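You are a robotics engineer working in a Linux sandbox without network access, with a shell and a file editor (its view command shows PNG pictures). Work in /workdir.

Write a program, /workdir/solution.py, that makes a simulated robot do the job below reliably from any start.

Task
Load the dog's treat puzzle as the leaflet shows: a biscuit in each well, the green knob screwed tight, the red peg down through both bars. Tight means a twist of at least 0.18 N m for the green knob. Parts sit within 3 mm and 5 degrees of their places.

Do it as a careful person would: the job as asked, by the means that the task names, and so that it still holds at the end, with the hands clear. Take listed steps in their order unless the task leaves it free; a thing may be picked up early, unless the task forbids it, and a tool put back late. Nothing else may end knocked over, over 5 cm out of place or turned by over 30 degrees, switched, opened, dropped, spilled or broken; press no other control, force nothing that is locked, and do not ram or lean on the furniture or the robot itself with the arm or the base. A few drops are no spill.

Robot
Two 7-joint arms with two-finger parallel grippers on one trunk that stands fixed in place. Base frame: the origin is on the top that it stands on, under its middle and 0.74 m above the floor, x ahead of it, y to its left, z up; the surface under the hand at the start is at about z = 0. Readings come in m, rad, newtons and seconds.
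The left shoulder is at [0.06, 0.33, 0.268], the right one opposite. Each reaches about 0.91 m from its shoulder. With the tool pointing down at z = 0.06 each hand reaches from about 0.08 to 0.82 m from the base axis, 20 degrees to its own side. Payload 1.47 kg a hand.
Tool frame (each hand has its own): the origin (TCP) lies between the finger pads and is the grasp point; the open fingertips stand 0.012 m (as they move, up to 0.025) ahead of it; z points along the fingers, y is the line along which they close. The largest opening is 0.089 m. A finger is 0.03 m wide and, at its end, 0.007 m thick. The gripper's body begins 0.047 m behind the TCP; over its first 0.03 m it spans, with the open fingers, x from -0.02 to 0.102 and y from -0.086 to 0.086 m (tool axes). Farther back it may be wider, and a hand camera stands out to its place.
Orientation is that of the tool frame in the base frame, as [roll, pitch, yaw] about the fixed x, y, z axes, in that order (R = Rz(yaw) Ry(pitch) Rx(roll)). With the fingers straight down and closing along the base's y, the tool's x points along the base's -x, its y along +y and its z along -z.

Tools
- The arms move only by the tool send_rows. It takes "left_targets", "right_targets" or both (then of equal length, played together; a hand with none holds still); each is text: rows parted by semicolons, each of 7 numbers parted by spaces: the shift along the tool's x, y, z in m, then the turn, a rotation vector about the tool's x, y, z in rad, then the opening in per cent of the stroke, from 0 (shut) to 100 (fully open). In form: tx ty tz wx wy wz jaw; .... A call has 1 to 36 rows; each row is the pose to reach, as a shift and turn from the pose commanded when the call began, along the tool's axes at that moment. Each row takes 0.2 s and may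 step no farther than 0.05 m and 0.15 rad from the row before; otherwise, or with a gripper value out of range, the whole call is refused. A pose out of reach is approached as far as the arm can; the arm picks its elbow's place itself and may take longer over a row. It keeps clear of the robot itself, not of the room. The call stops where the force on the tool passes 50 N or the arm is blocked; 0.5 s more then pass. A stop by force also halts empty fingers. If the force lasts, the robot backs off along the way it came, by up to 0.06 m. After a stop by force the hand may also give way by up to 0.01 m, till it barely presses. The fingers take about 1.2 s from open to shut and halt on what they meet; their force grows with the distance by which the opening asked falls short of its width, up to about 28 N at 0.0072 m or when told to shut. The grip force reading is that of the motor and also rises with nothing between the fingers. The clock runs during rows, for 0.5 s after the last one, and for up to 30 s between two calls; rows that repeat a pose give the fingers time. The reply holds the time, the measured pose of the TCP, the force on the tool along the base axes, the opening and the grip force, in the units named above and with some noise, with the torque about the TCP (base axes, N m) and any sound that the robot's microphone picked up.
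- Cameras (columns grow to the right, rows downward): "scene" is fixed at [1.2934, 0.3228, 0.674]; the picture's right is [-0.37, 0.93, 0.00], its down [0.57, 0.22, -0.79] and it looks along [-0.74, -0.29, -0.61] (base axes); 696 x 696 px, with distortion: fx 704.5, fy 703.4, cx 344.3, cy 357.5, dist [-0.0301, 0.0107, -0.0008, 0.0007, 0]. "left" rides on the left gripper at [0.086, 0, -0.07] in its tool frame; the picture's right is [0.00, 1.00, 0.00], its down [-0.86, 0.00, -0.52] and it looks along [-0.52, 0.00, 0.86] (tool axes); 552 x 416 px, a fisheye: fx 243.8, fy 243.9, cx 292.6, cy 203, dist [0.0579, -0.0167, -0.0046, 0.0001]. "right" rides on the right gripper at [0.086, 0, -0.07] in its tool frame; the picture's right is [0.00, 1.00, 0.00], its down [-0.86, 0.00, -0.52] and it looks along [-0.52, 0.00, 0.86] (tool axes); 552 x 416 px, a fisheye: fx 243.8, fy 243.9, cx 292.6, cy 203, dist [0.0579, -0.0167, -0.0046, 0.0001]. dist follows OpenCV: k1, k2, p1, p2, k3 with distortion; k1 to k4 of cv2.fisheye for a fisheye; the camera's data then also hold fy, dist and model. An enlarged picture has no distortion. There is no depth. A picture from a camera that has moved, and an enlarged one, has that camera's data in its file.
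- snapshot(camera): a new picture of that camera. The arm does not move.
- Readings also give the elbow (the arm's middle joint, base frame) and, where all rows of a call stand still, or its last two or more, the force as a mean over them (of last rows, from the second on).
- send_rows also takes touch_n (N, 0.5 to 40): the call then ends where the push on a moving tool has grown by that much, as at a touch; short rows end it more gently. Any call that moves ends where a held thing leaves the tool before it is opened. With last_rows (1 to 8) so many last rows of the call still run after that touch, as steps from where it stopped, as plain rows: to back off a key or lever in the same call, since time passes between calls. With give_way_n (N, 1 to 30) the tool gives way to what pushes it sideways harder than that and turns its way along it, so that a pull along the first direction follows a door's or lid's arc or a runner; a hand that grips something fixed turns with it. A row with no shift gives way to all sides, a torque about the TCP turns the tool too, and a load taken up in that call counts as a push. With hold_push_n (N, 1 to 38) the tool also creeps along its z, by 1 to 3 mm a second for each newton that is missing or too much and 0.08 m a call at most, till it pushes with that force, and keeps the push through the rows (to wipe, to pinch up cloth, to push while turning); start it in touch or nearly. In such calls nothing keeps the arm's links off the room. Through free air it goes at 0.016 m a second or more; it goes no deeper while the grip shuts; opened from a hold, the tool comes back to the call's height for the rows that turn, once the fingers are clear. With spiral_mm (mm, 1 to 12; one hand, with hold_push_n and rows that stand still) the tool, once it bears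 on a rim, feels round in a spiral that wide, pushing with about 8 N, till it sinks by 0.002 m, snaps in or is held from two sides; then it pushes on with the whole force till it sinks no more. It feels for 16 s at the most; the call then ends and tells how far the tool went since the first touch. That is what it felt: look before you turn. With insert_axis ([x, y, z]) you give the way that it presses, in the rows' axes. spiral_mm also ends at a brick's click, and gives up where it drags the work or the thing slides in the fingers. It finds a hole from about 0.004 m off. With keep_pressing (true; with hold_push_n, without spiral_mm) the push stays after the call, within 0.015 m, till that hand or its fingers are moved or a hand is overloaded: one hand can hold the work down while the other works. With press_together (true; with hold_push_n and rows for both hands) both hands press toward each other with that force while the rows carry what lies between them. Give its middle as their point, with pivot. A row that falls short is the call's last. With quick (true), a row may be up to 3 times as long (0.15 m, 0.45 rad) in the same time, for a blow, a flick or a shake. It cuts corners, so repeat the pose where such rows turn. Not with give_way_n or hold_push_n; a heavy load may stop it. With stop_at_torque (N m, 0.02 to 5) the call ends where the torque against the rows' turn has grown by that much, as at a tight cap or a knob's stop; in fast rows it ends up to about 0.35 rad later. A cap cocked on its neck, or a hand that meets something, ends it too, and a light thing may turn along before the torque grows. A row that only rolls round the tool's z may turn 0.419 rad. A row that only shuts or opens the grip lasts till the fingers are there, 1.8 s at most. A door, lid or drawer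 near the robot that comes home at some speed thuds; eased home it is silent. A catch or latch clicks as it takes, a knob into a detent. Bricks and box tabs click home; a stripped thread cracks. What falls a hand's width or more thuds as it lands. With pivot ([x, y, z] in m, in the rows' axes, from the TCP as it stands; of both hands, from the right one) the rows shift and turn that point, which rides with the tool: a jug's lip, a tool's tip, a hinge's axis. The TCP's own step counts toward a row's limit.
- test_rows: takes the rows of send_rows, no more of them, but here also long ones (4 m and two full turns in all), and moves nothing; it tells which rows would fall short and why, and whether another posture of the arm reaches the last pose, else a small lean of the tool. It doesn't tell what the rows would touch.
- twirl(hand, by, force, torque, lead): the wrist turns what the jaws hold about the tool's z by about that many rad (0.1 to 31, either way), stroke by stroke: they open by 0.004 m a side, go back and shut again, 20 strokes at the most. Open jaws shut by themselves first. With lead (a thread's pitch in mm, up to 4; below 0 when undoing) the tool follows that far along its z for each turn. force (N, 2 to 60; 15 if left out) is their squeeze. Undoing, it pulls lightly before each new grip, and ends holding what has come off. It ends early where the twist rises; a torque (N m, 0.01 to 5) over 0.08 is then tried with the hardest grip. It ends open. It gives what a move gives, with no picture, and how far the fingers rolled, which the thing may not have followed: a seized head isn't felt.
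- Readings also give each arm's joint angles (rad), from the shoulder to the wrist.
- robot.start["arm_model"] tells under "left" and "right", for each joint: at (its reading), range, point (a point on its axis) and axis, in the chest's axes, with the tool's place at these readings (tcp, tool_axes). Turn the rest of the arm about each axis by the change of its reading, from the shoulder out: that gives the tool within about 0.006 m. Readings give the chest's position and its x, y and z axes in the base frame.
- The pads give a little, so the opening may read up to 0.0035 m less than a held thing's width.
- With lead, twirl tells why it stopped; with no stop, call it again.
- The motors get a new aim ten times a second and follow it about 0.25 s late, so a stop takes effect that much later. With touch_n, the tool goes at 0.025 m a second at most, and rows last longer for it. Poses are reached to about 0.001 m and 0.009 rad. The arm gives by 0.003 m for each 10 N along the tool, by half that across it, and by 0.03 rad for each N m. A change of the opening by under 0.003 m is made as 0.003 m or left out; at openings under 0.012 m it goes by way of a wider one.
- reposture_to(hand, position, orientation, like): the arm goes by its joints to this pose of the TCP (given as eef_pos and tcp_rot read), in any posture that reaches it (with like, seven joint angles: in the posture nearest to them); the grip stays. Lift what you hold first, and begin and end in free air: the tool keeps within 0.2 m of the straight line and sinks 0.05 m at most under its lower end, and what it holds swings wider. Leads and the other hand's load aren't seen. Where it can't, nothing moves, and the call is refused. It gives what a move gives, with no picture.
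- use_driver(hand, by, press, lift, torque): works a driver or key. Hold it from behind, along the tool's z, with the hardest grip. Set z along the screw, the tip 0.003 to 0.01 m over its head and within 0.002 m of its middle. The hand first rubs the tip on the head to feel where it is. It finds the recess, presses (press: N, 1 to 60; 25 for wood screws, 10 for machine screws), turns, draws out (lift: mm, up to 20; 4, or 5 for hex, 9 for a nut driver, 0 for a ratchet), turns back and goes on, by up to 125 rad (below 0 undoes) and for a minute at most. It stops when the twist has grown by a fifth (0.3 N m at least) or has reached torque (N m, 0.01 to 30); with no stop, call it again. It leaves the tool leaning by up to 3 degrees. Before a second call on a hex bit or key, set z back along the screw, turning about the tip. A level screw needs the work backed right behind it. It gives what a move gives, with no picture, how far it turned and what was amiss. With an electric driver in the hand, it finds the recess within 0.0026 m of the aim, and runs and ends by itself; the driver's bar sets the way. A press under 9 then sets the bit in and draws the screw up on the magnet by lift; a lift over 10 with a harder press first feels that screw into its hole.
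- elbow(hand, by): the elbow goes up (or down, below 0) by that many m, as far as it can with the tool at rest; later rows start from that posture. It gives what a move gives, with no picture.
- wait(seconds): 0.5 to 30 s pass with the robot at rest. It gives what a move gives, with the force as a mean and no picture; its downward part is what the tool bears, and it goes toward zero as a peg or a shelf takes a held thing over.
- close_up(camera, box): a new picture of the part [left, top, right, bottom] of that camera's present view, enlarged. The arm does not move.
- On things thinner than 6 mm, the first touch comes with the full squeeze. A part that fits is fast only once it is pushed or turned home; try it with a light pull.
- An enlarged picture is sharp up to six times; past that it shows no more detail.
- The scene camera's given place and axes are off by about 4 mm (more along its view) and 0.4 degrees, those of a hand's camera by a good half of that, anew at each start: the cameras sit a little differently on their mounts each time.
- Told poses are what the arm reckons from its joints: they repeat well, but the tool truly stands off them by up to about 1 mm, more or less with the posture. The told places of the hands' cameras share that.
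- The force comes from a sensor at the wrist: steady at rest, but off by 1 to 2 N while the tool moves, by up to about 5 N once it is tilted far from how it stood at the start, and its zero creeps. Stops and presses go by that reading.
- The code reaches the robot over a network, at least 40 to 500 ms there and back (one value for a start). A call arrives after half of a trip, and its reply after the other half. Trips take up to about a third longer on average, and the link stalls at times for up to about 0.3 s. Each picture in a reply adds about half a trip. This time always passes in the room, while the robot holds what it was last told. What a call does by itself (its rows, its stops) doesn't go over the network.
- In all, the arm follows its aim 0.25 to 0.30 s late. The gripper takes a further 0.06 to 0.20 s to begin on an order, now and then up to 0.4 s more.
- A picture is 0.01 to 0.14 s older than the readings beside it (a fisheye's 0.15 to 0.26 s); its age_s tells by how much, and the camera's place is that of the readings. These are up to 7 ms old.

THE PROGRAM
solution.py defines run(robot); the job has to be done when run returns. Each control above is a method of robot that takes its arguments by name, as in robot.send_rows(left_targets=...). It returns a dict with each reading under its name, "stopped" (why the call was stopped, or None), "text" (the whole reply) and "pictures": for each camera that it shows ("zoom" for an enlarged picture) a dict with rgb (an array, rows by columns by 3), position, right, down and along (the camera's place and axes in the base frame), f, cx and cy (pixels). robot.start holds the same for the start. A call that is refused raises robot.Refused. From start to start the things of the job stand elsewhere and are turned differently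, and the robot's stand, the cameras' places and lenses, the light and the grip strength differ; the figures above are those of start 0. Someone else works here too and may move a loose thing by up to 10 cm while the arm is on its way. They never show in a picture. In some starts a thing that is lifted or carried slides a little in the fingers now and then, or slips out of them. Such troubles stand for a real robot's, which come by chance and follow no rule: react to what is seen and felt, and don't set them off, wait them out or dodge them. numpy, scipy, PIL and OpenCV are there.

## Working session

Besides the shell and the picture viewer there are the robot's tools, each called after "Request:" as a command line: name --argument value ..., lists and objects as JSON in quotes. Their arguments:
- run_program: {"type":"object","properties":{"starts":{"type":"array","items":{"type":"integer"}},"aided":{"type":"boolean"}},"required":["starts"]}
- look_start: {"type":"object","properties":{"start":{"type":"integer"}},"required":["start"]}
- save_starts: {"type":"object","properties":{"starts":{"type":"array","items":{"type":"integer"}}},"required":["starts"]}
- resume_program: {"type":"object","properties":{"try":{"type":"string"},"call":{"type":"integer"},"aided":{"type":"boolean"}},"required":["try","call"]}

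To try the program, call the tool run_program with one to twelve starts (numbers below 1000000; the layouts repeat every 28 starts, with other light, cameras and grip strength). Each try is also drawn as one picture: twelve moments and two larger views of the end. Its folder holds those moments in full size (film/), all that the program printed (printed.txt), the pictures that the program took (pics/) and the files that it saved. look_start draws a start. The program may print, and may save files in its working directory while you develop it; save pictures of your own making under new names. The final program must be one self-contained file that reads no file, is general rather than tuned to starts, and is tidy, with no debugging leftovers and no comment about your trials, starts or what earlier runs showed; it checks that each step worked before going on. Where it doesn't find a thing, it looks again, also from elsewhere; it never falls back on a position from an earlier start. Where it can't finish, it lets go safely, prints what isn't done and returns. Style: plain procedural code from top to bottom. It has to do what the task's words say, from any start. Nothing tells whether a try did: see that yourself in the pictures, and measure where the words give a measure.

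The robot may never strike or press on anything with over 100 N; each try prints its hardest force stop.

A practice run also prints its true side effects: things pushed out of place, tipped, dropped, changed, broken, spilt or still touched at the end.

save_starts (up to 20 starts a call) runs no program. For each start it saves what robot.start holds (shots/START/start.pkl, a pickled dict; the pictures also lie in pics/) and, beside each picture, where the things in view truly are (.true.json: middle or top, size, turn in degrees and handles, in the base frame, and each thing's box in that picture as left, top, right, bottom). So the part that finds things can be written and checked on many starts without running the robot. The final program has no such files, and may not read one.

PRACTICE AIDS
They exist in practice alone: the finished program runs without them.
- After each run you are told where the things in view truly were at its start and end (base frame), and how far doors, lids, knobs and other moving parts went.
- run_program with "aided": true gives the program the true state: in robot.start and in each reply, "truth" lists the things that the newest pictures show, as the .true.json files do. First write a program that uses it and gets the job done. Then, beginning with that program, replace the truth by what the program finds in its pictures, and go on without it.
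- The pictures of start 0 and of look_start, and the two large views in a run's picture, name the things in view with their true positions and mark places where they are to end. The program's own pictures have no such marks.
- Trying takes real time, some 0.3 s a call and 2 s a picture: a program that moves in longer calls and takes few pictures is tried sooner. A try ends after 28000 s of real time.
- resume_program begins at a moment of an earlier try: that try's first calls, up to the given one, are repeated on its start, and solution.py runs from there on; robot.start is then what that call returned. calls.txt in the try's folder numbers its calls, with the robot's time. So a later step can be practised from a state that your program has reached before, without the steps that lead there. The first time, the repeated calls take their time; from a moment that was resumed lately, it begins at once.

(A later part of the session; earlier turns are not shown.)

Request:
run_program --starts '[1,3,11,14,21,23,24,26]' --aided true

```text
start 1: the program ran to its end; ended at 905 s after 414 calls; force stops 0; side effects: none; picture: runs/028_start1/film.png
truly, at the start (base frame, m): treat puzzle base middle [0.581, 0.008, 0.042], turned 176.0 degrees; blue bar middle [0.855, 0.065, 0.024], turned 180.0 degrees; yellow bar middle [0.855, -0.025, 0.02], turned 180.0 degrees; dog biscuit middle [0.16, -0.092, 0.007], turned -95.0 degrees; dog biscuit middle [0.146, 0.074, 0.007], turned -124.0 degrees; dog biscuit middle [0.24, -0.121, 0.007], turned -175.0 degrees; dog biscuit middle [0.37, 0.02, 0.013], turned 180.0 degrees; red peg middle [0.286, 0.022, 0.014], turned 170.0 degrees; green knob middle [0.355, -0.033, 0.019], turned 73.0 degrees;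 treat puzzle leaflet middle [0.54, -0.269, 0.133], turned -179.0 degrees; biscuit board middle [0.31, 0.02, 0.014], turned 180.0 degrees; coffee maker water tank middle [0.552, -0.49, 0.277], turned 90.0 degrees; capsule coffee maker socket switch middle [0.398, -0.554, 0.309], turned to 9.0 degrees (shut -9.0, open 9.0); capsule coffee maker cord middle [0.44, -0.543, 0.189]; capsule coffee maker plug middle [0.406, -0.58, 0.275], turned 90.0 degrees
truly, at the end (base frame, m): treat puzzle base middle [0.581, 0.008, 0.042], turned 176.0 degrees; blue bar middle [0.581, 0.007, 0.048], turned 176.0 degrees; yellow bar middle [0.58, 0.007, 0.064], turned 176.0 degrees; dog biscuit middle [0.501, 0.013, 0.05], turned -94.0 degrees; dog biscuit middle [0.657, 0.002, 0.05], turned -74.0 degrees; dog biscuit middle [0.502, 0.012, 0.03], turned -172.0 degrees; dog biscuit middle [0.657, 0.002, 0.03], turned 167.0 degrees; red peg middle [0.535, 0.01, 0.059], turned 35.0 degrees; green knob middle [0.581, 0.008, 0.082], turned 69.0 degrees; capsule coffee maker socket switch middle [0.398, -0.554, 0.309], turned to 9.0 degrees (shut -9.0, open 9.0); treat puzzle leaflet middle [0.54, -0.269, 0.133], turned -179.0 degrees; biscuit board middle [0.31, 0.02, 0.014], turned 180.0 degrees; capsule coffee maker plug middle [0.406, -0.58, 0.275], turned 90.0 degrees; bar board middle [0.855, 0.02, 0.007], turned 180.0 degrees
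truly, parts that move: capsule coffee maker socket switch turns from -9 (shut) to 9 (open) degrees: 9 at the start, 9 to 9 on the way, 9 at the end
Trouble: test drop of knob
Trouble: test drop of peg
The puzzle is loaded.

start 3: the program ran to its end; ended at 1097 s after 594 calls; force stops 0; side effects: none; picture: runs/028_start3/film.png
truly, at the start (base frame, m): treat puzzle base middle [0.57, 0.02, 0.042], turned 180.0 degrees; blue bar middle [0.838, 0.069, 0.024], turned 180.0 degrees; yellow bar middle [0.822, -0.021, 0.02], turned 176.0 degrees; dog biscuit middle [0.37, 0.08, 0.013], turned 180.0 degrees; dog biscuit middle [0.246, -0.178, 0.007], turned 47.0 degrees; dog biscuit middle [0.151, 0.195, 0.007], turned -34.0 degrees; dog biscuit middle [0.37, 0.02, 0.013], turned 180.0 degrees; red peg middle [0.284, 0.026, 0.014], turned 142.0 degrees; green knob middle [0.309, -0.044, 0.019], turned 94.0 degrees; treat puzzle leaflet middle [0.575, -0.242, 0.133], turned 175.0 degrees; coffee maker water tank middle [0.552, -0.49, 0.277], turned 90.0 degrees; biscuit board middle [0.31, 0.02, 0.014], turned 180.0 degrees; coffee maker brew button middle [0.625, -0.46, 0.372], slid to -0.0 (shut 0.0, open 0.003); capsule coffee maker cord middle [0.44, -0.543, 0.189]; capsule coffee maker socket switch middle [0.398, -0.554, 0.309], turned to 9.0 degrees (shut -9.0, open 9.0); capsule coffee maker middle [0.65, -0.49, 0.285], turned 90.0 degrees
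truly, at the end (base frame, m): treat puzzle base middle [0.57, 0.02, 0.042], turned 180.0 degrees; blue bar middle [0.57, 0.02, 0.048], turned -180.0 degrees; yellow bar middle [0.569, 0.02, 0.064], turned 180.0 degrees; dog biscuit middle [0.645, 0.018, 0.03], turned 180.0 degrees; dog biscuit middle [0.646, 0.02, 0.05], turned 48.0 degrees; dog biscuit middle [0.492, 0.02, 0.05], turned -29.0 degrees; dog biscuit middle [0.49, 0.019, 0.03], turned 177.0 degrees; red peg middle [0.425, -0.057, 0.008], turned -170.0 degrees; green knob middle [0.57, 0.02, 0.082], turned 165.0 degrees; biscuit board middle [0.31, 0.02, 0.014], turned 180.0 degrees; treat puzzle leaflet middle [0.575, -0.242, 0.133], turned 175.0 degrees; capsule coffee maker socket switch middle [0.398, -0.554, 0.309], turned to 9.0 degrees (shut -9.0, open 9.0); capsule coffee maker plug middle [0.406, -0.58, 0.275], turned 90.0 degrees; capsule coffee maker cord middle [0.44, -0.543, 0.189]
truly, parts that move: coffee maker brew button slides from 0 (shut) to 3 (open) mm: -0 at the start, -0 to -0 on the way, -0 at the end; capsule coffee maker socket switch turns from -9 (shut) to 9 (open) degrees: 9 at the start, 9 to 9 on the way, 9 at the end
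Trouble: test drop of knob
Trouble: test drop of peg
Trouble: the fingers cannot get at the peg
Trouble: the fingers cannot get at the peg
Trouble: the fingers cannot get at the peg
Trouble: the fingers cannot get at the peg
Trouble: the fingers cannot get at the peg
Trouble: the fingers cannot get at the peg
Trouble: the fingers cannot get at the peg
Not done: the peg through both bars

start 11: the program ran to its end; ended at 917 s after 505 calls; force stops 0; side effects: none; picture: runs/028_start11/film.png
truly, at the start (base frame, m): treat puzzle base middle [0.572, 0.001, 0.042], turned -179.0 degrees; blue bar middle [0.855, 0.065, 0.024], turned 180.0 degrees; yellow bar middle [0.82, -0.037, 0.02], turned 172.0 degrees; dog biscuit middle [0.264, 0.087, 0.013], turned -2.0 degrees; dog biscuit middle [0.329, -0.145, 0.007], turned 45.0 degrees; dog biscuit middle [0.28, 0.256, 0.007], turned 120.0 degrees; dog biscuit middle [0.25, 0.023, 0.013], turned -110.0 degrees; red peg middle [0.292, -0.023, 0.014], turned -7.0 degrees; green knob middle [0.345, -0.04, 0.019], turned 180.0 degrees; coffee maker water tank middle [0.552, -0.49, 0.277], turned 90.0 degrees; treat puzzle leaflet middle [0.659, -0.256, 0.133], turned -177.0 degrees; coffee maker brew button middle [0.625, -0.46, 0.372], slid to -0.0 (shut 0.0, open 0.003); capsule coffee maker socket switch middle [0.398, -0.554, 0.309], turned to 9.0 degrees (shut -9.0, open 9.0); biscuit board middle [0.31, 0.02, 0.014], turned 180.0 degrees; capsule coffee maker cord middle [0.44, -0.543, 0.189]; capsule coffee maker plug middle [0.406, -0.58, 0.275], turned 90.0 degrees
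truly, at the end (base frame, m): treat puzzle base middle [0.572, 0.001, 0.042], turned -179.0 degrees; blue bar middle [0.572, 0.001, 0.048], turned -179.0 degrees; yellow bar middle [0.572, 0.001, 0.064], turned -179.0 degrees; dog biscuit middle [0.649, 0.003, 0.05], turned -78.0 degrees; dog biscuit middle [0.494, 0.0, 0.03], turned 40.0 degrees; dog biscuit middle [0.494, 0.0, 0.05], turned 123.0 degrees; dog biscuit middle [0.649, 0.001, 0.03], turned -110.0 degrees; red peg middle [0.525, 0.0, 0.059], turned 97.0 degrees; green knob middle [0.572, 0.001, 0.082], turned 175.0 degrees; capsule coffee maker socket switch middle [0.398, -0.554, 0.309], turned to 9.0 degrees (shut -9.0, open 9.0); biscuit board middle [0.31, 0.02, 0.014], turned 180.0 degrees; treat puzzle leaflet middle [0.659, -0.256, 0.133], turned -177.0 degrees; capsule coffee maker plug middle [0.406, -0.58, 0.275], turned 90.0 degrees; bar board middle [0.855, 0.02, 0.007], turned 180.0 degrees; capsule coffee maker cord middle [0.44, -0.543, 0.189]
truly, parts that move: coffee maker brew button slides from 0 (shut) to 3 (open) mm: -0 at the start, -0 to -0 on the way, -0 at the end; capsule coffee maker socket switch turns from -9 (shut) to 9 (open) degrees: 9 at the start, 9 to 9 on the way, 9 at the end
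Trouble: cannot find the base of the puzzle
Trouble: test drop of knob
Trouble: test drop of peg
The puzzle is loaded.

start 14: the program ran to its end; ended at 932 s after 488 calls; force stops 0; side effects: none; picture: runs/028_start14/film.png
truly, at the start (base frame, m): treat puzzle base middle [0.57, 0.02, 0.042], turned 180.0 degrees; blue bar middle [0.855, 0.065, 0.024], turned 180.0 degrees; yellow bar middle [0.814, -0.069, 0.018], turned 14.0 degrees; dog biscuit middle [0.173, 0.217, 0.007], turned -54.0 degrees; dog biscuit middle [0.661, 0.147, 0.007], turned 81.0 degrees; dog biscuit middle [0.286, -0.206, 0.007], turned 23.0 degrees; dog biscuit middle [0.37, 0.02, 0.013], turned 180.0 degrees; red peg middle [0.287, 0.014, 0.014], turned -180.0 degrees; green knob middle [0.345, -0.04, 0.019], turned 180.0 degrees; biscuit board middle [0.31, 0.02, 0.014], turned 180.0 degrees; treat puzzle leaflet middle [0.582, -0.248, 0.133], turned 177.0 degrees; coffee maker water tank middle [0.552, -0.49, 0.277], turned 90.0 degrees; capsule coffee maker socket switch middle [0.398, -0.554, 0.309], turned to 9.0 degrees (shut -9.0, open 9.0); coffee maker brew button middle [0.625, -0.46, 0.372], slid to -0.0 (shut 0.0, open 0.003); capsule coffee maker cord middle [0.44, -0.543, 0.189]; capsule coffee maker plug middle [0.406, -0.58, 0.275], turned 90.0 degrees
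truly, at the end (base frame, m): treat puzzle base middle [0.57, 0.02, 0.042], turned 180.0 degrees; blue bar middle [0.571, 0.02, 0.048], turned 180.0 degrees; yellow bar middle [0.57, 0.02, 0.064], turned -180.0 degrees; dog biscuit middle [0.491, 0.019, 0.05], turned -49.0 degrees; dog biscuit middle [0.492, 0.02, 0.03], turned 28.0 degrees; dog biscuit middle [0.648, 0.021, 0.05], turned -12.0 degrees; dog biscuit middle [0.647, 0.021, 0.03], turned -179.0 degrees; red peg middle [0.525, 0.02, 0.059], turned -157.0 degrees; green knob middle [0.57, 0.02, 0.082], turned -114.0 degrees; treat puzzle leaflet middle [0.582, -0.248, 0.133], turned 177.0 degrees; capsule coffee maker socket switch middle [0.398, -0.554, 0.309], turned to 9.0 degrees (shut -9.0, open 9.0); biscuit board middle [0.31, 0.02, 0.014], turned 180.0 degrees; capsule coffee maker plug middle [0.406, -0.58, 0.275], turned 90.0 degrees; bar board middle [0.855, 0.02, 0.007], turned 180.0 degrees; capsule coffee maker cord middle [0.44, -0.543, 0.189]
truly, parts that move: capsule coffee maker socket switch turns from -9 (shut) to 9 (open) degrees: 9 at the start, 9 to 9 on the way, 9 at the end; coffee maker brew button slides from 0 (shut) to 3 (open) mm: -0 at the start, -0 to -0 on the way, -0 at the end
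Trouble: test drop of knob
Trouble: test drop of peg
The puzzle is loaded.

start 21: the program ran to its end; ended at 1319 s after 620 calls; force stops 0; side effects: none; picture: runs/028_start21/film.png
truly, at the start (base frame, m): treat puzzle base middle [0.584, -0.006, 0.042], turned -174.0 degrees; blue bar middle [0.855, 0.065, 0.024], turned 180.0 degrees; yellow bar middle [0.855, -0.025, 0.02], turned 180.0 degrees; dog biscuit middle [0.118, 0.017, 0.007], turned 137.0 degrees; dog biscuit middle [0.296, -0.196, 0.007], turned 130.0 degrees; dog biscuit middle [0.33, -0.118, 0.007], turned -12.0 degrees; dog biscuit middle [0.37, 0.02, 0.013], turned 180.0 degrees; red peg middle [0.26, -0.035, 0.039], turned 180.0 degrees; green knob middle [0.345, -0.04, 0.019], turned 180.0 degrees; treat puzzle leaflet middle [0.592, -0.251, 0.133], turned 175.0 degrees; coffee maker water tank middle [0.552, -0.49, 0.277], turned 90.0 degrees; capsule coffee maker cord middle [0.44, -0.543, 0.189]; capsule coffee maker middle [0.65, -0.49, 0.285], turned 90.0 degrees; biscuit board middle [0.31, 0.02, 0.014], turned 180.0 degrees; coffee maker lid middle [0.721, -0.49, 0.399], turned to -0.0 degrees (shut 0.0, open 85.0)
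truly, at the end (base frame, m): treat puzzle base middle [0.584, -0.006, 0.042], turned -174.0 degrees; blue bar middle [0.584, -0.006, 0.048], turned -174.0 degrees; yellow bar middle [0.585, -0.006, 0.064], turned -173.0 degrees; dog biscuit middle [0.507, -0.014, 0.05], turned 135.0 degrees; dog biscuit middle [0.66, 0.003, 0.05], turned 96.0 degrees; dog biscuit middle [0.505, -0.015, 0.03], turned -10.0 degrees; dog biscuit middle [0.661, 0.004, 0.03], turned 177.0 degrees; red peg middle [0.451, 0.016, 0.008], turned -13.0 degrees; green knob middle [0.584, -0.006, 0.082], turned 63.0 degrees; biscuit board middle [0.31, 0.019, 0.014], turned 180.0 degrees; treat puzzle leaflet middle [0.592, -0.251, 0.133], turned 175.0 degrees; capsule coffee maker cord middle [0.44, -0.543, 0.189]
truly, parts that move: coffee maker lid turns from 0 (shut) to 85 (open) degrees: -0 at the start, -0 to -0 on the way, -0 at the end
Trouble: test drop of knob
Trouble: test drop of peg
Trouble: the fingers cannot get at the peg
Trouble: the fingers cannot get at the peg
Trouble: the fingers cannot get at the peg
Trouble: the fingers cannot get at the peg
Trouble: the fingers cannot get at the peg
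Trouble: the fingers cannot get at the peg
Trouble: the fingers cannot get at the peg
Not done: the peg through both bars

start 23: the program ran to its end; ended at 1035 s after 611 calls; force stops 0; side effects: none; picture: runs/028_start23/film.png
truly, at the start (base frame, m): treat puzzle base middle [0.581, 0.006, 0.042], turned 178.0 degrees; blue bar middle [0.859, 0.068, 0.024], turned 178.0 degrees; yellow bar middle [0.828, -0.035, 0.02], turned -7.0 degrees; dog biscuit middle [0.286, -0.197, 0.007], turned -40.0 degrees; dog biscuit middle [0.144, -0.137, 0.007], turned 156.0 degrees; dog biscuit middle [0.358, -0.181, 0.007], turned -156.0 degrees; dog biscuit middle [0.37, 0.02, 0.013], turned 180.0 degrees; red peg middle [0.26, -0.035, 0.039], turned 180.0 degrees; green knob middle [0.277, 0.025, 0.019], turned 79.0 degrees; biscuit board middle [0.31, 0.02, 0.014], turned 180.0 degrees; treat puzzle leaflet middle [0.64, -0.255, 0.133], turned -177.0 degrees; coffee maker water tank middle [0.552, -0.49, 0.277], turned 90.0 degrees; coffee maker brew button middle [0.625, -0.46, 0.372], slid to -0.0 (shut 0.0, open 0.003); capsule coffee maker cord middle [0.44, -0.543, 0.189]; capsule coffee maker plug middle [0.406, -0.58, 0.275], turned 90.0 degrees
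truly, at the end (base frame, m): treat puzzle base middle [0.581, 0.006, 0.042], turned 178.0 degrees; blue bar middle [0.581, 0.007, 0.048], turned 178.0 degrees; yellow bar middle [0.582, 0.007, 0.064], turned 178.0 degrees; dog biscuit middle [0.657, 0.003, 0.05], turned -41.0 degrees; dog biscuit middle [0.503, 0.008, 0.05], turned 157.0 degrees; dog biscuit middle [0.502, 0.009, 0.03], turned -160.0 degrees; dog biscuit middle [0.657, 0.005, 0.03], turned 179.0 degrees; red peg middle [0.403, -0.014, 0.015], turned 84.0 degrees; green knob middle [0.581, 0.006, 0.082], turned 62.0 degrees; biscuit board middle [0.31, 0.02, 0.014], turned 180.0 degrees; capsule coffee maker plug middle [0.406, -0.58, 0.275], turned 90.0 degrees; treat puzzle leaflet middle [0.64, -0.255, 0.133], turned -177.0 degrees; capsule coffee maker cord middle [0.44, -0.543, 0.189]
truly, parts that move: coffee maker brew button slides from 0 (shut) to 3 (open) mm: -0 at the start, -0 to -0 on the way, -0 at the end
Trouble: test drop of knob
Trouble: test drop of peg
Trouble: the fingers cannot get at the peg
Trouble: the fingers cannot get at the peg
Trouble: the fingers cannot get at the peg
Trouble: the fingers cannot get at the peg
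Trouble: the fingers cannot get at the peg
Trouble: the fingers cannot get at the peg
Trouble: the fingers cannot get at the peg
Not done: the peg through both bars

start 24: the program ran to its end; ended at 1204 s after 583 calls; force stops 0; side effects: none; picture: runs/028_start24/film.png
truly, at the start (base frame, m): treat puzzle base middle [0.575, -0.015, 0.042], turned -177.0 degrees; blue bar middle [0.847, 0.056, 0.024], turned 178.0 degrees; yellow bar middle [0.844, -0.034, 0.02], turned 178.0 degrees; dog biscuit middle [0.154, 0.109, 0.007], turned 58.0 degrees; dog biscuit middle [0.171, -0.046, 0.007], turned 55.0 degrees; dog biscuit middle [0.264, 0.088, 0.013], turned 159.0 degrees; dog biscuit middle [0.37, 0.02, 0.013], turned 180.0 degrees; red peg middle [0.269, -0.067, 0.014], turned -96.0 degrees; green knob middle [0.345, -0.04, 0.019], turned 180.0 degrees; biscuit board middle [0.31, 0.02, 0.014], turned 180.0 degrees; treat puzzle leaflet middle [0.615, -0.271, 0.133], turned -180.0 degrees; coffee maker water tank middle [0.552, -0.49, 0.277], turned 90.0 degrees; capsule coffee maker socket switch middle [0.398, -0.554, 0.309], turned to 9.0 degrees (shut -9.0, open 9.0); coffee maker brew button middle [0.625, -0.46, 0.372], slid to -0.0 (shut 0.0, open 0.003); capsule coffee maker cord middle [0.44, -0.543, 0.189]; capsule coffee maker plug middle [0.406, -0.58, 0.275], turned 90.0 degrees
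truly, at the end (base frame, m): treat puzzle base middle [0.575, -0.015, 0.042], turned -176.0 degrees; blue bar middle [0.575, -0.015, 0.048], turned -176.0 degrees; yellow bar middle [0.575, -0.016, 0.064], turned -176.0 degrees; dog biscuit middle [0.497, -0.019, 0.05], turned 85.0 degrees; dog biscuit middle [0.652, -0.011, 0.05], turned 53.0 degrees; dog biscuit middle [0.498, -0.02, 0.03], turned -125.0 degrees; dog biscuit middle [0.651, -0.012, 0.03], turned -176.0 degrees; red peg middle [0.53, -0.018, 0.059], turned -95.0 degrees; green knob middle [0.575, -0.015, 0.082], turned -141.0 degrees; treat puzzle leaflet middle [0.615, -0.271, 0.133], turned -180.0 degrees; capsule coffee maker socket switch middle [0.398, -0.554, 0.309], turned to 9.0 degrees (shut -9.0, open 9.0); biscuit board middle [0.313, 0.02, 0.014], turned -180.0 degrees; capsule coffee maker plug middle [0.406, -0.58, 0.275], turned 90.0 degrees; bar board middle [0.845, 0.011, 0.007], turned 178.0 degrees; capsule coffee maker cord middle [0.44, -0.543, 0.189]
truly, parts that move: capsule coffee maker socket switch turns from -9 (shut) to 9 (open) degrees: 9 at the start, 9 to 9 on the way, 9 at the end; coffee maker brew button slides from 0 (shut) to 3 (open) mm: -0 at the start, -0 to -0 on the way, -0 at the end
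Trouble: the fingers miss the biscuit
Trouble: test drop of knob
Trouble: test drop of peg
The puzzle is loaded.

start 26: the program ran to its end; ended at 1158 s after 706 calls; force stops 0; side effects: none; picture: runs/028_start26/film.png
truly, at the start (base frame, m): treat puzzle base middle [0.57, 0.02, 0.042], turned 180.0 degrees; blue bar middle [0.821, 0.079, 0.024], turned -25.0 degrees; yellow bar middle [0.855, -0.025, 0.02], turned -180.0 degrees; dog biscuit middle [0.317, -0.209, 0.007], turned -80.0 degrees; dog biscuit middle [0.31, 0.08, 0.013], turned -180.0 degrees; dog biscuit middle [0.154, -0.089, 0.007], turned 68.0 degrees; dog biscuit middle [0.37, 0.02, 0.013], turned -180.0 degrees; red peg middle [0.273, -0.06, 0.016], turned -31.0 degrees; green knob middle [0.345, -0.04, 0.019], turned -180.0 degrees; biscuit board middle [0.31, 0.02, 0.014], turned -180.0 degrees; treat puzzle leaflet middle [0.565, -0.259, 0.133], turned 178.0 degrees; coffee maker water tank middle [0.552, -0.49, 0.277], turned 90.0 degrees; capsule coffee maker cord middle [0.44, -0.543, 0.189]; coffee maker power button middle [0.625, -0.52, 0.372], slid to -0.0 (shut 0.0, open 0.003)
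truly, at the end (base frame, m): treat puzzle base middle [0.57, 0.02, 0.042], turned -180.0 degrees; blue bar middle [0.57, 0.02, 0.048], turned -180.0 degrees; yellow bar middle [0.57, 0.02, 0.064], turned -180.0 degrees; dog biscuit middle [0.647, 0.021, 0.05], turned -100.0 degrees; dog biscuit middle [0.647, 0.021, 0.03], turned -180.0 degrees; dog biscuit middle [0.492, 0.02, 0.05], turned 68.0 degrees; dog biscuit middle [0.492, 0.021, 0.03], turned -180.0 degrees; red peg middle [0.49, -0.15, 0.008], turned -87.0 degrees; green knob middle [0.57, 0.02, 0.082], turned 73.0 degrees; treat puzzle leaflet middle [0.565, -0.259, 0.133], turned 178.0 degrees; biscuit board middle [0.31, 0.02, 0.014], turned 180.0 degrees; coffee maker water tank middle [0.552, -0.49, 0.277], turned 90.0 degrees; capsule coffee maker cord middle [0.44, -0.543, 0.189]; coffee maker brew button middle [0.625, -0.46, 0.372], slid to -0.0 (shut 0.0, open 0.003); capsule coffee maker middle [0.65, -0.49, 0.285], turned 90.0 degrees
truly, parts that move: coffee maker power button slides from 0 (shut) to 3 (open) mm: -0 at the start, -0 to -0 on the way, -0 at the end; coffee maker brew button slides from 0 (shut) to 3 (open) mm: -0 at the start, -0 to -0 on the way, -0 at the end
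Trouble: the arm does not reach its goal
Trouble: the arm does not reach its goal
Trouble: the fingers do not hold the biscuit as they should
While backing off: the arm stopped: stopped in row 1 (left hand): the held thing left the tool; the commanded pose is now the measured one
Trouble: test drop of knob
Trouble: test drop of peg
Trouble: the fingers cannot get at the peg
Trouble: the fingers cannot get at the peg
Trouble: the fingers cannot get at the peg
Trouble: the fingers cannot get at the peg
Trouble: the fingers cannot get at the peg
Trouble: the fingers cannot get at the peg
Trouble: the fingers cannot get at the peg
Not done: the peg through both bars
```

```bash
cd /workdir; ls; ls w; wc -l w/[a-f]_*.py; cat w/build.sh
```

```text
__pycache__
pics
runs
shots
solution.py
start0
w
a_head.py
b_vision.py
build.sh
c_motion.py
d_look.py
dev.py
e_hand.py
f_steps.py
geo.py
jh.py
lay.py
lg.sh
lib0.py
m.png
m2.png
mont.py
ov.py
p1.py
res.py
slips.py
sub.py
t1.py
t10.py
t11.py
t12.py
t13.py
t14.py
t15.py
t16.py
t17.py
t2.py
t3.py
t4.py
t5.py
t6.py
t7.py
t8.py
t9.py
v0.py
why.py
x1.py
x2.py
x3.npy
x3.py
x4.py
x5.py
x6.py
x7.py
x8.py
xr.py
  263 w/a_head.py
  207 w/b_vision.py
  191 w/c_motion.py
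  258 w/d_look.py
  230 w/e_hand.py
  252 w/f_steps.py
 1401 total
#!/bin/bash
cd /workdir
if [ "$1" = final ]; then
  cat w/a_head.py w/b_vision.py w/c_motion.py w/d_look.py w/e_hand.py w/f_steps.py | grep -v '^ *dbg(' > solution.py
else
  cat w/a_head.py w/b_vision.py w/c_motion.py w/d_look.py w/e_hand.py w/f_steps.py $1 w/dev.py > solution.py
fi
python3 -m py_compile solution.py && wc -l solution.py
```

```bash
cd /workdir; cat w/a_head.py w/c_motion.py
```

```text
"""Load the dog's treat puzzle with the left arm, guided by its hand camera.

Poses are 4 x 4 matrices in the robot's base frame; lengths are in metres.
The z axis of a part points up when it is in place, and the x axis of the
puzzle's base and of its bars points to the peg hole.
"""
from functools import lru_cache

import cv2
import numpy as np
from scipy.ndimage import gaussian_filter, gaussian_filter1d, maximum_filter
from scipy.optimize import least_squares
from scipy.spatial.transform import Rotation

# The parts. A part's origin is the middle of its top face; the peg's is the middle of its head.
BASE_SIZE = (0.24, 0.18, 0.038)
STUD_HEIGHT = 0.046
WELL_X, WELL_RADIUS, WELL_DEPTH = 0.078, 0.016, 0.015
HOLE_X, HOLE_RADIUS, PIVOT_RADIUS = 0.046, 0.00535, 0.0066
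BAR_LENGTH = 0.21
WIDTH = {"blue bar": 0.046, "yellow bar": 0.046, "biscuit": 0.026, "knob": 0.034, "peg": 0.02}
HEIGHT = {"blue bar": 0.02, "yellow bar": 0.012, "biscuit": 0.013, "knob": 0.025, "peg": 0.022}
SHAFT_WIDTH, SHAFT_LENGTH = 0.0091, 0.044
THREAD_PITCH, KNOB_TORQUE = 1.25, 0.3
BARS = ("blue bar", "yellow bar")
BISCUITS = ("biscuit 1", "biscuit 2", "biscuit 3", "biscuit 4")

# The board for the small parts with the peg's holder, the longer tray for the bars, and the leaflet's sloping panel.
BOARD_WIDTH, BOARD_TOP, RIM_TOP = 0.2, 0.006, 0.009
HOLDER_PLACE, HOLDER_WIDTH = (0.05, 0.055), 0.028
TRAY_LENGTH = 0.25
LEAFLET_WIDTH, LEAFLET_LENGTH, LEAFLET_SLOPE = 0.42, 0.3, np.pi / 3

# The robot.
SHOULDER = np.array([0.06, 0.33, 0.268])
STROKE = 0.0888
LEAST_LEAN, MOST_LEAN = -0.6, 1.0
HOVER = 0.045

# Spots of the table to look at; the far ones are out of reach for work on the base.
NEAR_SPOTS = [(0.25, 0.15), (0.27, 0.0), (0.25, -0.15), (0.56, -0.01), (0.56, 0.2)]
FAR_SPOTS = [(0.84, 0.0), (0.8, 0.2)]

# The robot's readings, aim, camera and grip; the poses of the things, as they were last seen.
state = {}
seen = {}


class Trouble(Exception):
    """A step did not go as planned."""


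def kind_of(name):
    return name.rstrip(" 1234")


# ---------------------------------------------------------------- poses

def frame(position, axes=np.eye(3)):
    pose = np.eye(4)
    pose[:3, :3], pose[:3, 3] = axes, position
    return pose


def shift(x=0.0, y=0.0, z=0.0):
    return frame([x, y, z])


def turn(x=0.0, y=0.0, z=0.0):
    return frame([0, 0, 0], Rotation.from_rotvec([x, y, z]).as_matrix())


def nudge(values):
    return shift(*values[:3]) @ turn(*values[3:6])


def inverse(pose):
    return np.linalg.inv(pose)


def apply(pose, points):
    return np.asarray(points, float) @ pose[:3, :3].T + pose[:3, 3]


def heading(pose):
    return np.arctan2(pose[1, 0], pose[0, 0])


def tilt(pose):
    return np.arccos(np.clip(abs(pose[2, 2]), 0, 1))


def wrap(angle):
    return (angle + np.pi) % (2 * np.pi) - np.pi


def apart(first, second):
    return np.linalg.norm(first[:3, 3] - second[:3, 3])


def turn_between(first, second):
    return Rotation.from_matrix(first[:3, :3].T @ second[:3, :3]).as_rotvec()


def hand_pose(position, yaw, lean=0.0):
    """Fingers down and the camera's side toward yaw; a positive lean tips the fingers that way."""
    return frame(position) @ turn(z=yaw) @ turn(x=np.pi) @ turn(y=lean)


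# ---------------------------------------------------------------- shapes

def block(pose, size, rounding=0.0):
    """A box, with its edges along z rounded; full rounding makes it a cylinder."""
    return pose, np.array(size) / 2, rounding


def cylinder(pose, width, low, high):
    return block(pose @ shift(z=(low + high) / 2), [width, width, high - low], width / 2)


def distance(points, blocks):
    """Signed distance from each point to the nearest of the blocks."""
    nearest = np.full(np.shape(points)[:-1], 1.0)
    for pose, half, rounding in blocks:
        over = np.abs(apply(inverse(pose), points)) - half + [rounding, rounding, 0]
        flat = np.linalg.norm(np.maximum(over[..., :2], 0), axis=-1) + np.minimum(over[..., :2].max(-1), 0) - rounding
        high = over[..., 2]
        nearest = np.minimum(nearest, np.hypot(np.maximum(flat, 0), np.maximum(high, 0)) + np.minimum(np.maximum(flat, high), 0))
    return nearest


def fingertip(gap):
    """How far the fingertips stand ahead of the TCP; the fingers swing on links."""
    return np.sqrt(0.055 ** 2 - (gap / 2 - 0.0089) ** 2) - 0.030


def hand_blocks(gap):
    tip, inner = fingertip(gap), gap / 2
    blocks = [block(shift(z=-0.101), [0.06, 0.104, 0.108]), block(shift(-0.043, 0, -0.1), [0.026, 0.04, 0.04]),
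              block(shift(0.091, 0, -0.083), [0.036, 0.028, 0.036]), block(shift(0.056, 0, -0.11), [0.05, 0.012, 0.036]),
              cylinder(np.eye(4), 0.09, -0.3, -0.15)]
    for side in (-1, 1):
        blocks += [block(shift(0, side * (inner + 0.00375), tip - 0.02), [0.032, 0.0075, 0.04]),
                   block(shift(0, side * (inner + 0.011), tip - 0.024), [0.016, 0.007, 0.032]),
                   block(shift(0, side * (inner + 0.01), tip - 0.058), [0.028, 0.018, 0.036]),
                   block(shift(0, side * (inner + 0.027), tip - 0.067) @ turn(x=-side * 0.75), [0.014, 0.056, 0.018])]
    return blocks


def solids(name):
    """The room that a thing takes up, as blocks about its origin."""
    kind, middle = kind_of(name), np.eye(4)
    if kind == "base":
        return [block(shift(z=-BASE_SIZE[2] / 2), BASE_SIZE), cylinder(middle, 0.01, 0, STUD_HEIGHT)]
    if kind in BARS:
        return [block(shift(z=-HEIGHT[kind] / 2), [BAR_LENGTH, WIDTH[kind], HEIGHT[kind]])]
    if kind == "peg":
        neck = -HEIGHT[kind] / 2
        return [cylinder(middle, WIDTH[kind], neck, -neck), cylinder(middle, SHAFT_WIDTH, neck - SHAFT_LENGTH, neck)]
    if kind == "board":
        rims = [block(turn(z=quarter * np.pi / 2) @ shift(BOARD_WIDTH / 2 - 0.003, 0, -RIM_TOP / 2), [0.006, BOARD_WIDTH, RIM_TOP])
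                for quarter in range(4)]
        return rims + [block(shift(*HOLDER_PLACE, HOLDER_WIDTH / 2 - RIM_TOP), [HOLDER_WIDTH] * 3)]
    if kind == "leaflet":
        panel = turn(x=-LEAFLET_SLOPE) @ shift(y=-LEAFLET_LENGTH / 2)
        return [block(panel, [LEAFLET_WIDTH + 0.008, LEAFLET_LENGTH + 0.008, 0.012]),
                block(shift(0, -0.096, -0.003), [LEAFLET_WIDTH + 0.006, 0.196, 0.006])]
    return [cylinder(middle, WIDTH[kind], -HEIGHT[kind], 0)]


def placed(pose, blocks):
    return [(pose @ place, half, rounding) for place, half, rounding in blocks]


def skin(blocks):
    """Points all over the blocks' faces."""
    points = []
    for pose, half, rounding in blocks:
        spacing = np.clip(np.sort(half)[1] / 3, 0.003, 0.012)
        grid = np.stack(np.meshgrid(*[np.linspace(-h, h, int(2 * h / spacing) + 2) for h in half]), -1).reshape(-1, 3)
        depth = distance(grid, [(np.eye(4), half, rounding)])
        points.append(apply(pose, grid[(depth < 1e-6) & (depth > (-spacing if rounding else -1e-6))]))
    return np.vstack(points)


def box_corners(size, middle=(0, 0, 0)):
    return np.array([[x, y, z] for x in (-0.5, 0.5) for y in (-0.5, 0.5) for z in (-0.5, 0.5)]) * size + middle


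def ring(radius, z=0.0, x=0.0, y=0.0, radius_y=None, count=24):
    angles = np.linspace(0, 2 * np.pi, count, endpoint=False)
    return np.column_stack([x + radius * np.cos(angles), y + (radius_y or radius) * np.sin(angles), np.full(count, z)])


def resample(corners, count):
    """Evenly spaced points along a closed polygon."""
    loop = np.vstack([corners, corners[:1]])
    way = np.r_[0, np.cumsum(np.linalg.norm(np.diff(loop, axis=0), axis=1))]
    return np.column_stack([np.interp(np.linspace(0, way[-1], count, endpoint=False), way, column) for column in loop.T])


def rectangle(length, width):
    return resample(np.array([[-1, -1, 0], [1, -1, 0], [1, 1, 0], [-1, 1, 0]]) * [length / 2, width / 2, 0], 120)


def lathe(profile):
    return np.vstack([ring(radius, z, count=48) for radius, z in profile])


def outlines(kind):
    """What the camera sees of a thing: its convex bodies as point sets, the upper first, and the closed curves on its top or bottom."""
    wells = [ring(WELL_RADIUS, x=side * WELL_X, count=36) for side in (-1, 1)]
    peg_hole = ring(HOLE_RADIUS, x=HOLE_X)
    if kind == "base":
        paws = []
        for x in (-0.0701, 0.0701):
            paws.append(ring(0.01045, x=x, y=-0.0669, radius_y=0.0094))
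            paws += [ring(0.00445, x=x + dx, y=y, radius_y=0.0056, count=12)
                     for dx, y in ((-0.0152, -0.055), (-0.00565, -0.0462), (0.00565, -0.0462), (0.0152, -0.055))]
        return [box_corners(BASE_SIZE, [0, 0, -BASE_SIZE[2] / 2])], paws + wells + [peg_hole]
    if kind in BARS:
        body = box_corners([BAR_LENGTH, WIDTH[kind], HEIGHT[kind]], [0, 0, -HEIGHT[kind] / 2])
        return [body], [rectangle(BAR_LENGTH, WIDTH[kind])[::2], ring(PIVOT_RADIUS), peg_hole] + (wells if kind == "blue bar" else [])
    if kind in ("biscuit", "plain biscuit"):
        body = lathe([(0.0115, 0), (0.013, -0.0015), (0.013, -0.0115), (0.0115, -0.013)])
        dots = [ring(0.0011, x=x, y=y, count=10) for x, y, _ in [*ring(0.007, count=6), (0, 0, 0)]]
        return [body], dots if kind == "biscuit" else []
    if kind == "knob":
        grip = lathe([(0.014, 0), (0.0167, -0.0042), (0.0167, -0.0172), (0.012, -0.0212)])
        collar = lathe([(0.012, -0.0212), (0.012, -0.025)])
        return [grip, collar], [ring(0.014, count=48), ring(0.012, -0.025, count=36), ring(0.004, -0.025)]
    if kind == "peg":
        head = lathe([(0.004, 0.011), (0.01, 0.0065), (0.01, -0.0098), (0.0085, -0.0113)])
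        return [head, lathe([(SHAFT_WIDTH / 2, -0.012), (SHAFT_WIDTH / 2, -0.052), (0.0028, -0.055)])], []
    if kind == "board":
        holder = box_corners([HOLDER_WIDTH, HOLDER_WIDTH, HOLDER_WIDTH - BOARD_TOP], [*HOLDER_PLACE, 0.008])
        return [holder, box_corners([BOARD_WIDTH, BOARD_WIDTH, RIM_TOP], [0, 0, -RIM_TOP / 2])], []
    return [apply(turn(x=-LEAFLET_SLOPE), box_corners([LEAFLET_WIDTH, LEAFLET_LENGTH, 0.002], [0, -LEAFLET_LENGTH / 2, 0]))], []


def pattern(kind):
    """How a thing is picked out in a picture: flat curves, what fills them, the chart's cell, the curves' margin, their period."""
    if kind == "base":
        return outlines(kind)[1][:10], "marks", 0.002, 0.003, 2 * np.pi
    if kind in BARS:
        return [rectangle(BAR_LENGTH, WIDTH[kind])], kind.split()[0], 0.002, 0.005, np.pi
    if kind == "biscuit":
        return outlines(kind)[1], "dots", 0.0005, 0.001, np.pi / 3
    if kind == "plain biscuit":
        return [ring(0.0135)], "brown", 0.001, 0.004, 0.01
    if kind == "knob":
        return [ring(0.0175)], "green", 0.001, 0.005, 0.01
    if kind == "thread hole":
        return [ring(0.004)], "hole", 0.0005, 0.0015, 0.01
    if kind == "peg":
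        return [ring(0.0115)], "red", 0.001, 0.005, 0.01
    if kind == "board":
        return [rectangle(BOARD_WIDTH, BOARD_WIDTH)], "grey", 0.002, 0.006, np.pi / 2
    if kind == "tray":
        return [rectangle(TRAY_LENGTH, BOARD_WIDTH)], "grey", 0.002, 0.006, np.pi
    return [np.linspace([LEAFLET_WIDTH / 2, 0, 0], [-LEAFLET_WIDTH / 2, 0, 0], 100)], "grey", 0.003, 0.006, 2 * np.pi


# ---------------------------------------------------------------- moving

def note(reply):
    state["reading"] = reply
    return reply


def tool_pose(hand="left"):
    reading = state["reading"]
    return frame(reading[hand + "_eef_pos"], Rotation.from_euler("xyz", reading[hand + "_tcp_rot"]).as_matrix())


def bearing(pose):
    """The direction from the left shoulder; the wrist rolls nearly half a turn to either side of it."""
    return np.arctan2(pose[1, 3] - SHOULDER[1], pose[0, 3] - SHOULDER[0])


def stance(pose, hand="left"):
    """A hand's pose as position, swing away from straight down and a yaw that its wrist can roll to."""
    swing = Rotation.align_vectors([pose[:3, 2]], [[0, 0, -1]])[0].as_rotvec()
    middle = bearing(pose) if hand == "left" else np.pi
    return np.r_[pose[:3, 3], swing, middle + wrap(heading(turn(*-swing) @ pose) - middle)]


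def between(start, goal, pace, hand="left"):
    """The poses on the straight way from start to goal, at most pace apart."""
    first, last = stance(start, hand), stance(goal, hand)
    count = int(max(apart(start, goal) / pace, np.linalg.norm((last - first)[3:]) / 0.12)) + 1
    return [nudge(values) @ hand_pose([0, 0, 0], values[6]) for values in np.linspace(first, last, count + 1)[1:]]


def reachable(pose):
    """Whether the arm need neither stretch nor fold fully, the wrist's roll is in range and no such pose was missed before."""
    x, y, z = apply(inverse(pose @ shift(z=-0.247)), SHOULDER)
    missed = any(apart(pose, other) < 0.02 and np.linalg.norm(turn_between(pose, other)) < 0.1 for other in state["missed"])
    return 0.2 < np.hypot(np.hypot(x, y) - 0.076, z) < 0.638 and abs(stance(pose)[6] - bearing(pose)) < 2.6 and not missed


def obstacles(*ignored):
    blocks = [cylinder(np.eye(4), 0.11, 0, 0.9), cylinder(shift(*SHOULDER[:2]), 0.15, 0, 0.3), *state["bumps"]]
    for name, pose in seen.items():
        if name not in (*ignored, state["held"]):
            blocks += placed(pose, solids(name))
    return blocks


@lru_cache(None)
def hand_skin(opening):
    return skin(hand_blocks(opening))


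def body(opening, loaded=True):
    """Points all over the hand and its load, in the tool's frame."""
    load = [skin(placed(state["grip"], solids(state["held"])))] if loaded and state["held"] else []
    return np.vstack([hand_skin(round(opening, 3)), *load])


def room(pose, opening, *ignored):
    """How near the hand and its load would come to the other things."""
    return distance(apply(pose, body(opening, state["held"] not in ignored)), obstacles(*ignored)).min()


def roomiest(choices, least, *ignored):
    """Of choices that begin (penalty, hand pose, opening), the reachable one with the most room less its penalty."""
    best, best_score, ample = None, -1.0, 0.006
    for choice in sorted(choices, key=lambda choice: choice[0]):
        penalty, pose, opening = choice[:3]
        if ample - penalty > best_score and reachable(pose) and reachable(shift(z=HOVER) @ pose):
            free = min(room(pose, opening, *ignored), ample)
            if free > least and free - penalty > best_score:
                best, best_score = choice, free - penalty
    return best


def play(robot, start, poses, opening, hand="left", **options):
    """Send the poses as rows, in as many calls as it takes; gives why the arm stopped, if it did."""
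    for first in range(0, len(poses), 24):
        part = poses[first:first + 24]
        rows = [[*apply(inverse(start), pose[:3, 3]), *turn_between(start, pose), 100 * opening / STROKE] for pose in part]
        text = ";".join(" ".join(f"{value:.5f}" for value in row) for row in rows)
        stopped = note(robot.send_rows(**{hand + "_targets": text}, **options))["stopped"]
        if stopped:
            return stopped
        start = part[-1]
    return None


def move(robot, *corners, pace=0.04, **options):
    """Move the left hand through the corners; tells whether a touch ended the move.

    The joints have some slack, so only half of the error that is left is taken as an error of the aim.
    """
    corners = [state["aim"], *corners]
    poses = [pose for start, goal in zip(corners, corners[1:]) for pose in between(start, goal, pace)]
    stopped = play(robot, corners[0], poses, state["opening"], **options)
    state["aim"] = now = tool_pose()
    if stopped and "as was asked" not in stopped:
        raise Trouble("the arm stopped: " + stopped)
    error = np.r_[apply(inverse(now), corners[-1][:3, 3]), turn_between(now, corners[-1])]
    if not stopped and np.abs(error[:3]).max() < 0.002 and np.abs(error[3:]).max() < 0.02:
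        state["aim"] = now @ nudge(error / 2)
    return bool(stopped)


def arrived(goal):
    return apart(tool_pose(), goal) < 0.003 and np.linalg.norm(turn_between(tool_pose(), goal)) < 0.03


def cross(robot, goal):
    """Go to the goal, no higher than the things on the way demand. The post is given a wide berth, as the base may be moved."""
    points, blocks = body(state["opening"]), obstacles()
    if "base" in seen:
        blocks.append(cylinder(seen["base"], 0.16, 0, STUD_HEIGHT - 0.008))

    def free(pose):
        return distance(apply(pose, points), blocks).min()

    poses = [state["aim"], *between(state["aim"], goal, 0.013)]
    lifts, first, last = [], free(poses[0]), free(goal)
    for done, pose in enumerate(poses):
        wanted = min(0.016, first + 0.003 * done, last + 0.003 * (len(poses) - 1 - done)) - 0.001
        lifts.append(next((lift for lift in np.arange(0, 0.3, 0.01) if free(shift(z=lift) @ pose) > wanted), 0.0))
    lifts = maximum_filter(lifts, 9)
    corners = [shift(z=lift) @ pose for lift, pose in zip(lifts, poses)]
    move(robot, *corners[0 if lifts[0] else 3:-1:3], *corners[-1:] * bool(lifts[-1]), goal)


def untwist(robot):
    """In free air, bring the arm into the posture with its elbow up and outward, from which it reaches the whole table."""
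    home = hand_pose([0.58, 0.27, 0.33], 0)
    cross(robot, home)
    try:
        note(robot.reposture_to(hand="left", position=home[:3, 3].tolist(), orientation=[np.pi, 0, 0],
                                like=[-0.6, 0.55, 0.8, 1.6, -0.45, 1.4, 0.3]))
    except robot.Refused:
        print("The arm keeps its posture.")
    state["aim"] = tool_pose()


def is_twisted():
    """Whether a joint is near its end, the stretched arm's shoulder is turned round or the upright hand's wrist is bent backward."""
    joints, hand = state["reading"]["left_joint angles"], tool_pose()
    turned = joints[1] < -0.2 and abs(joints[0]) > 1.5 and np.linalg.norm(hand[:2, 3] - SHOULDER[:2]) > 0.5
    return np.abs(joints[0:5:2]).max() > 2.9 or "at its end" in state["reading"]["text"] or turned or (joints[5] < 0 and tilt(hand) < 0.2)


def travel(robot, goal):
    """Go to the goal; if the arm is twisted there, come again in a better posture, with a load only if need be."""
    for first in (True, False, False):
        cross(robot, goal)
        if first and is_twisted() and not (state["held"] and arrived(goal)):
            untwist(robot)
        elif arrived(goal):
            return
    state["missed"].append(goal)
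    raise Trouble("the arm does not reach its goal")


def settle(robot, goal):
    """Bring the hand's load as near to its place at the goal as the joints allow."""
    for _ in range(4):
        move(robot, goal, goal, goal)
        if np.linalg.norm((tool_pose() @ state["grip"] - goal @ state["grip"])[:2, 3]) < 0.0004:
            return


def lower(robot, goal, pace=0.004, force=4):
    """Go down to the goal, or until something is touched; gives how far above the goal the hand has ended."""
    move(robot, goal, pace=pace, touch_n=force)
    return tool_pose()[2, 3] - goal[2, 3]


def rise(robot, height=HOVER):
    move(robot, shift(z=height) @ state["aim"], pace=0.015)


def set_jaws(robot, opening):
    state["opening"] = opening
    move(robot, state["aim"])
    return state["reading"]["left_finger_gap"]


def park_right_arm(robot):
    start = tool_pose("right")
    corners = [start, shift(z=0.4 - start[2, 3]) @ start, hand_pose([0.2, -0.4, 0.42], np.pi), hand_pose([0.12, -0.58, 0.42], np.pi - 0.8)]
    poses = [pose for first, last in zip(corners, corners[1:]) for pose in between(first, last, 0.045, "right")]
    play(robot, start, poses, STROKE, "right")
    if apart(tool_pose("right"), corners[-1]) > 0.08:
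        raise Trouble("the right arm does not get out of the way")
```

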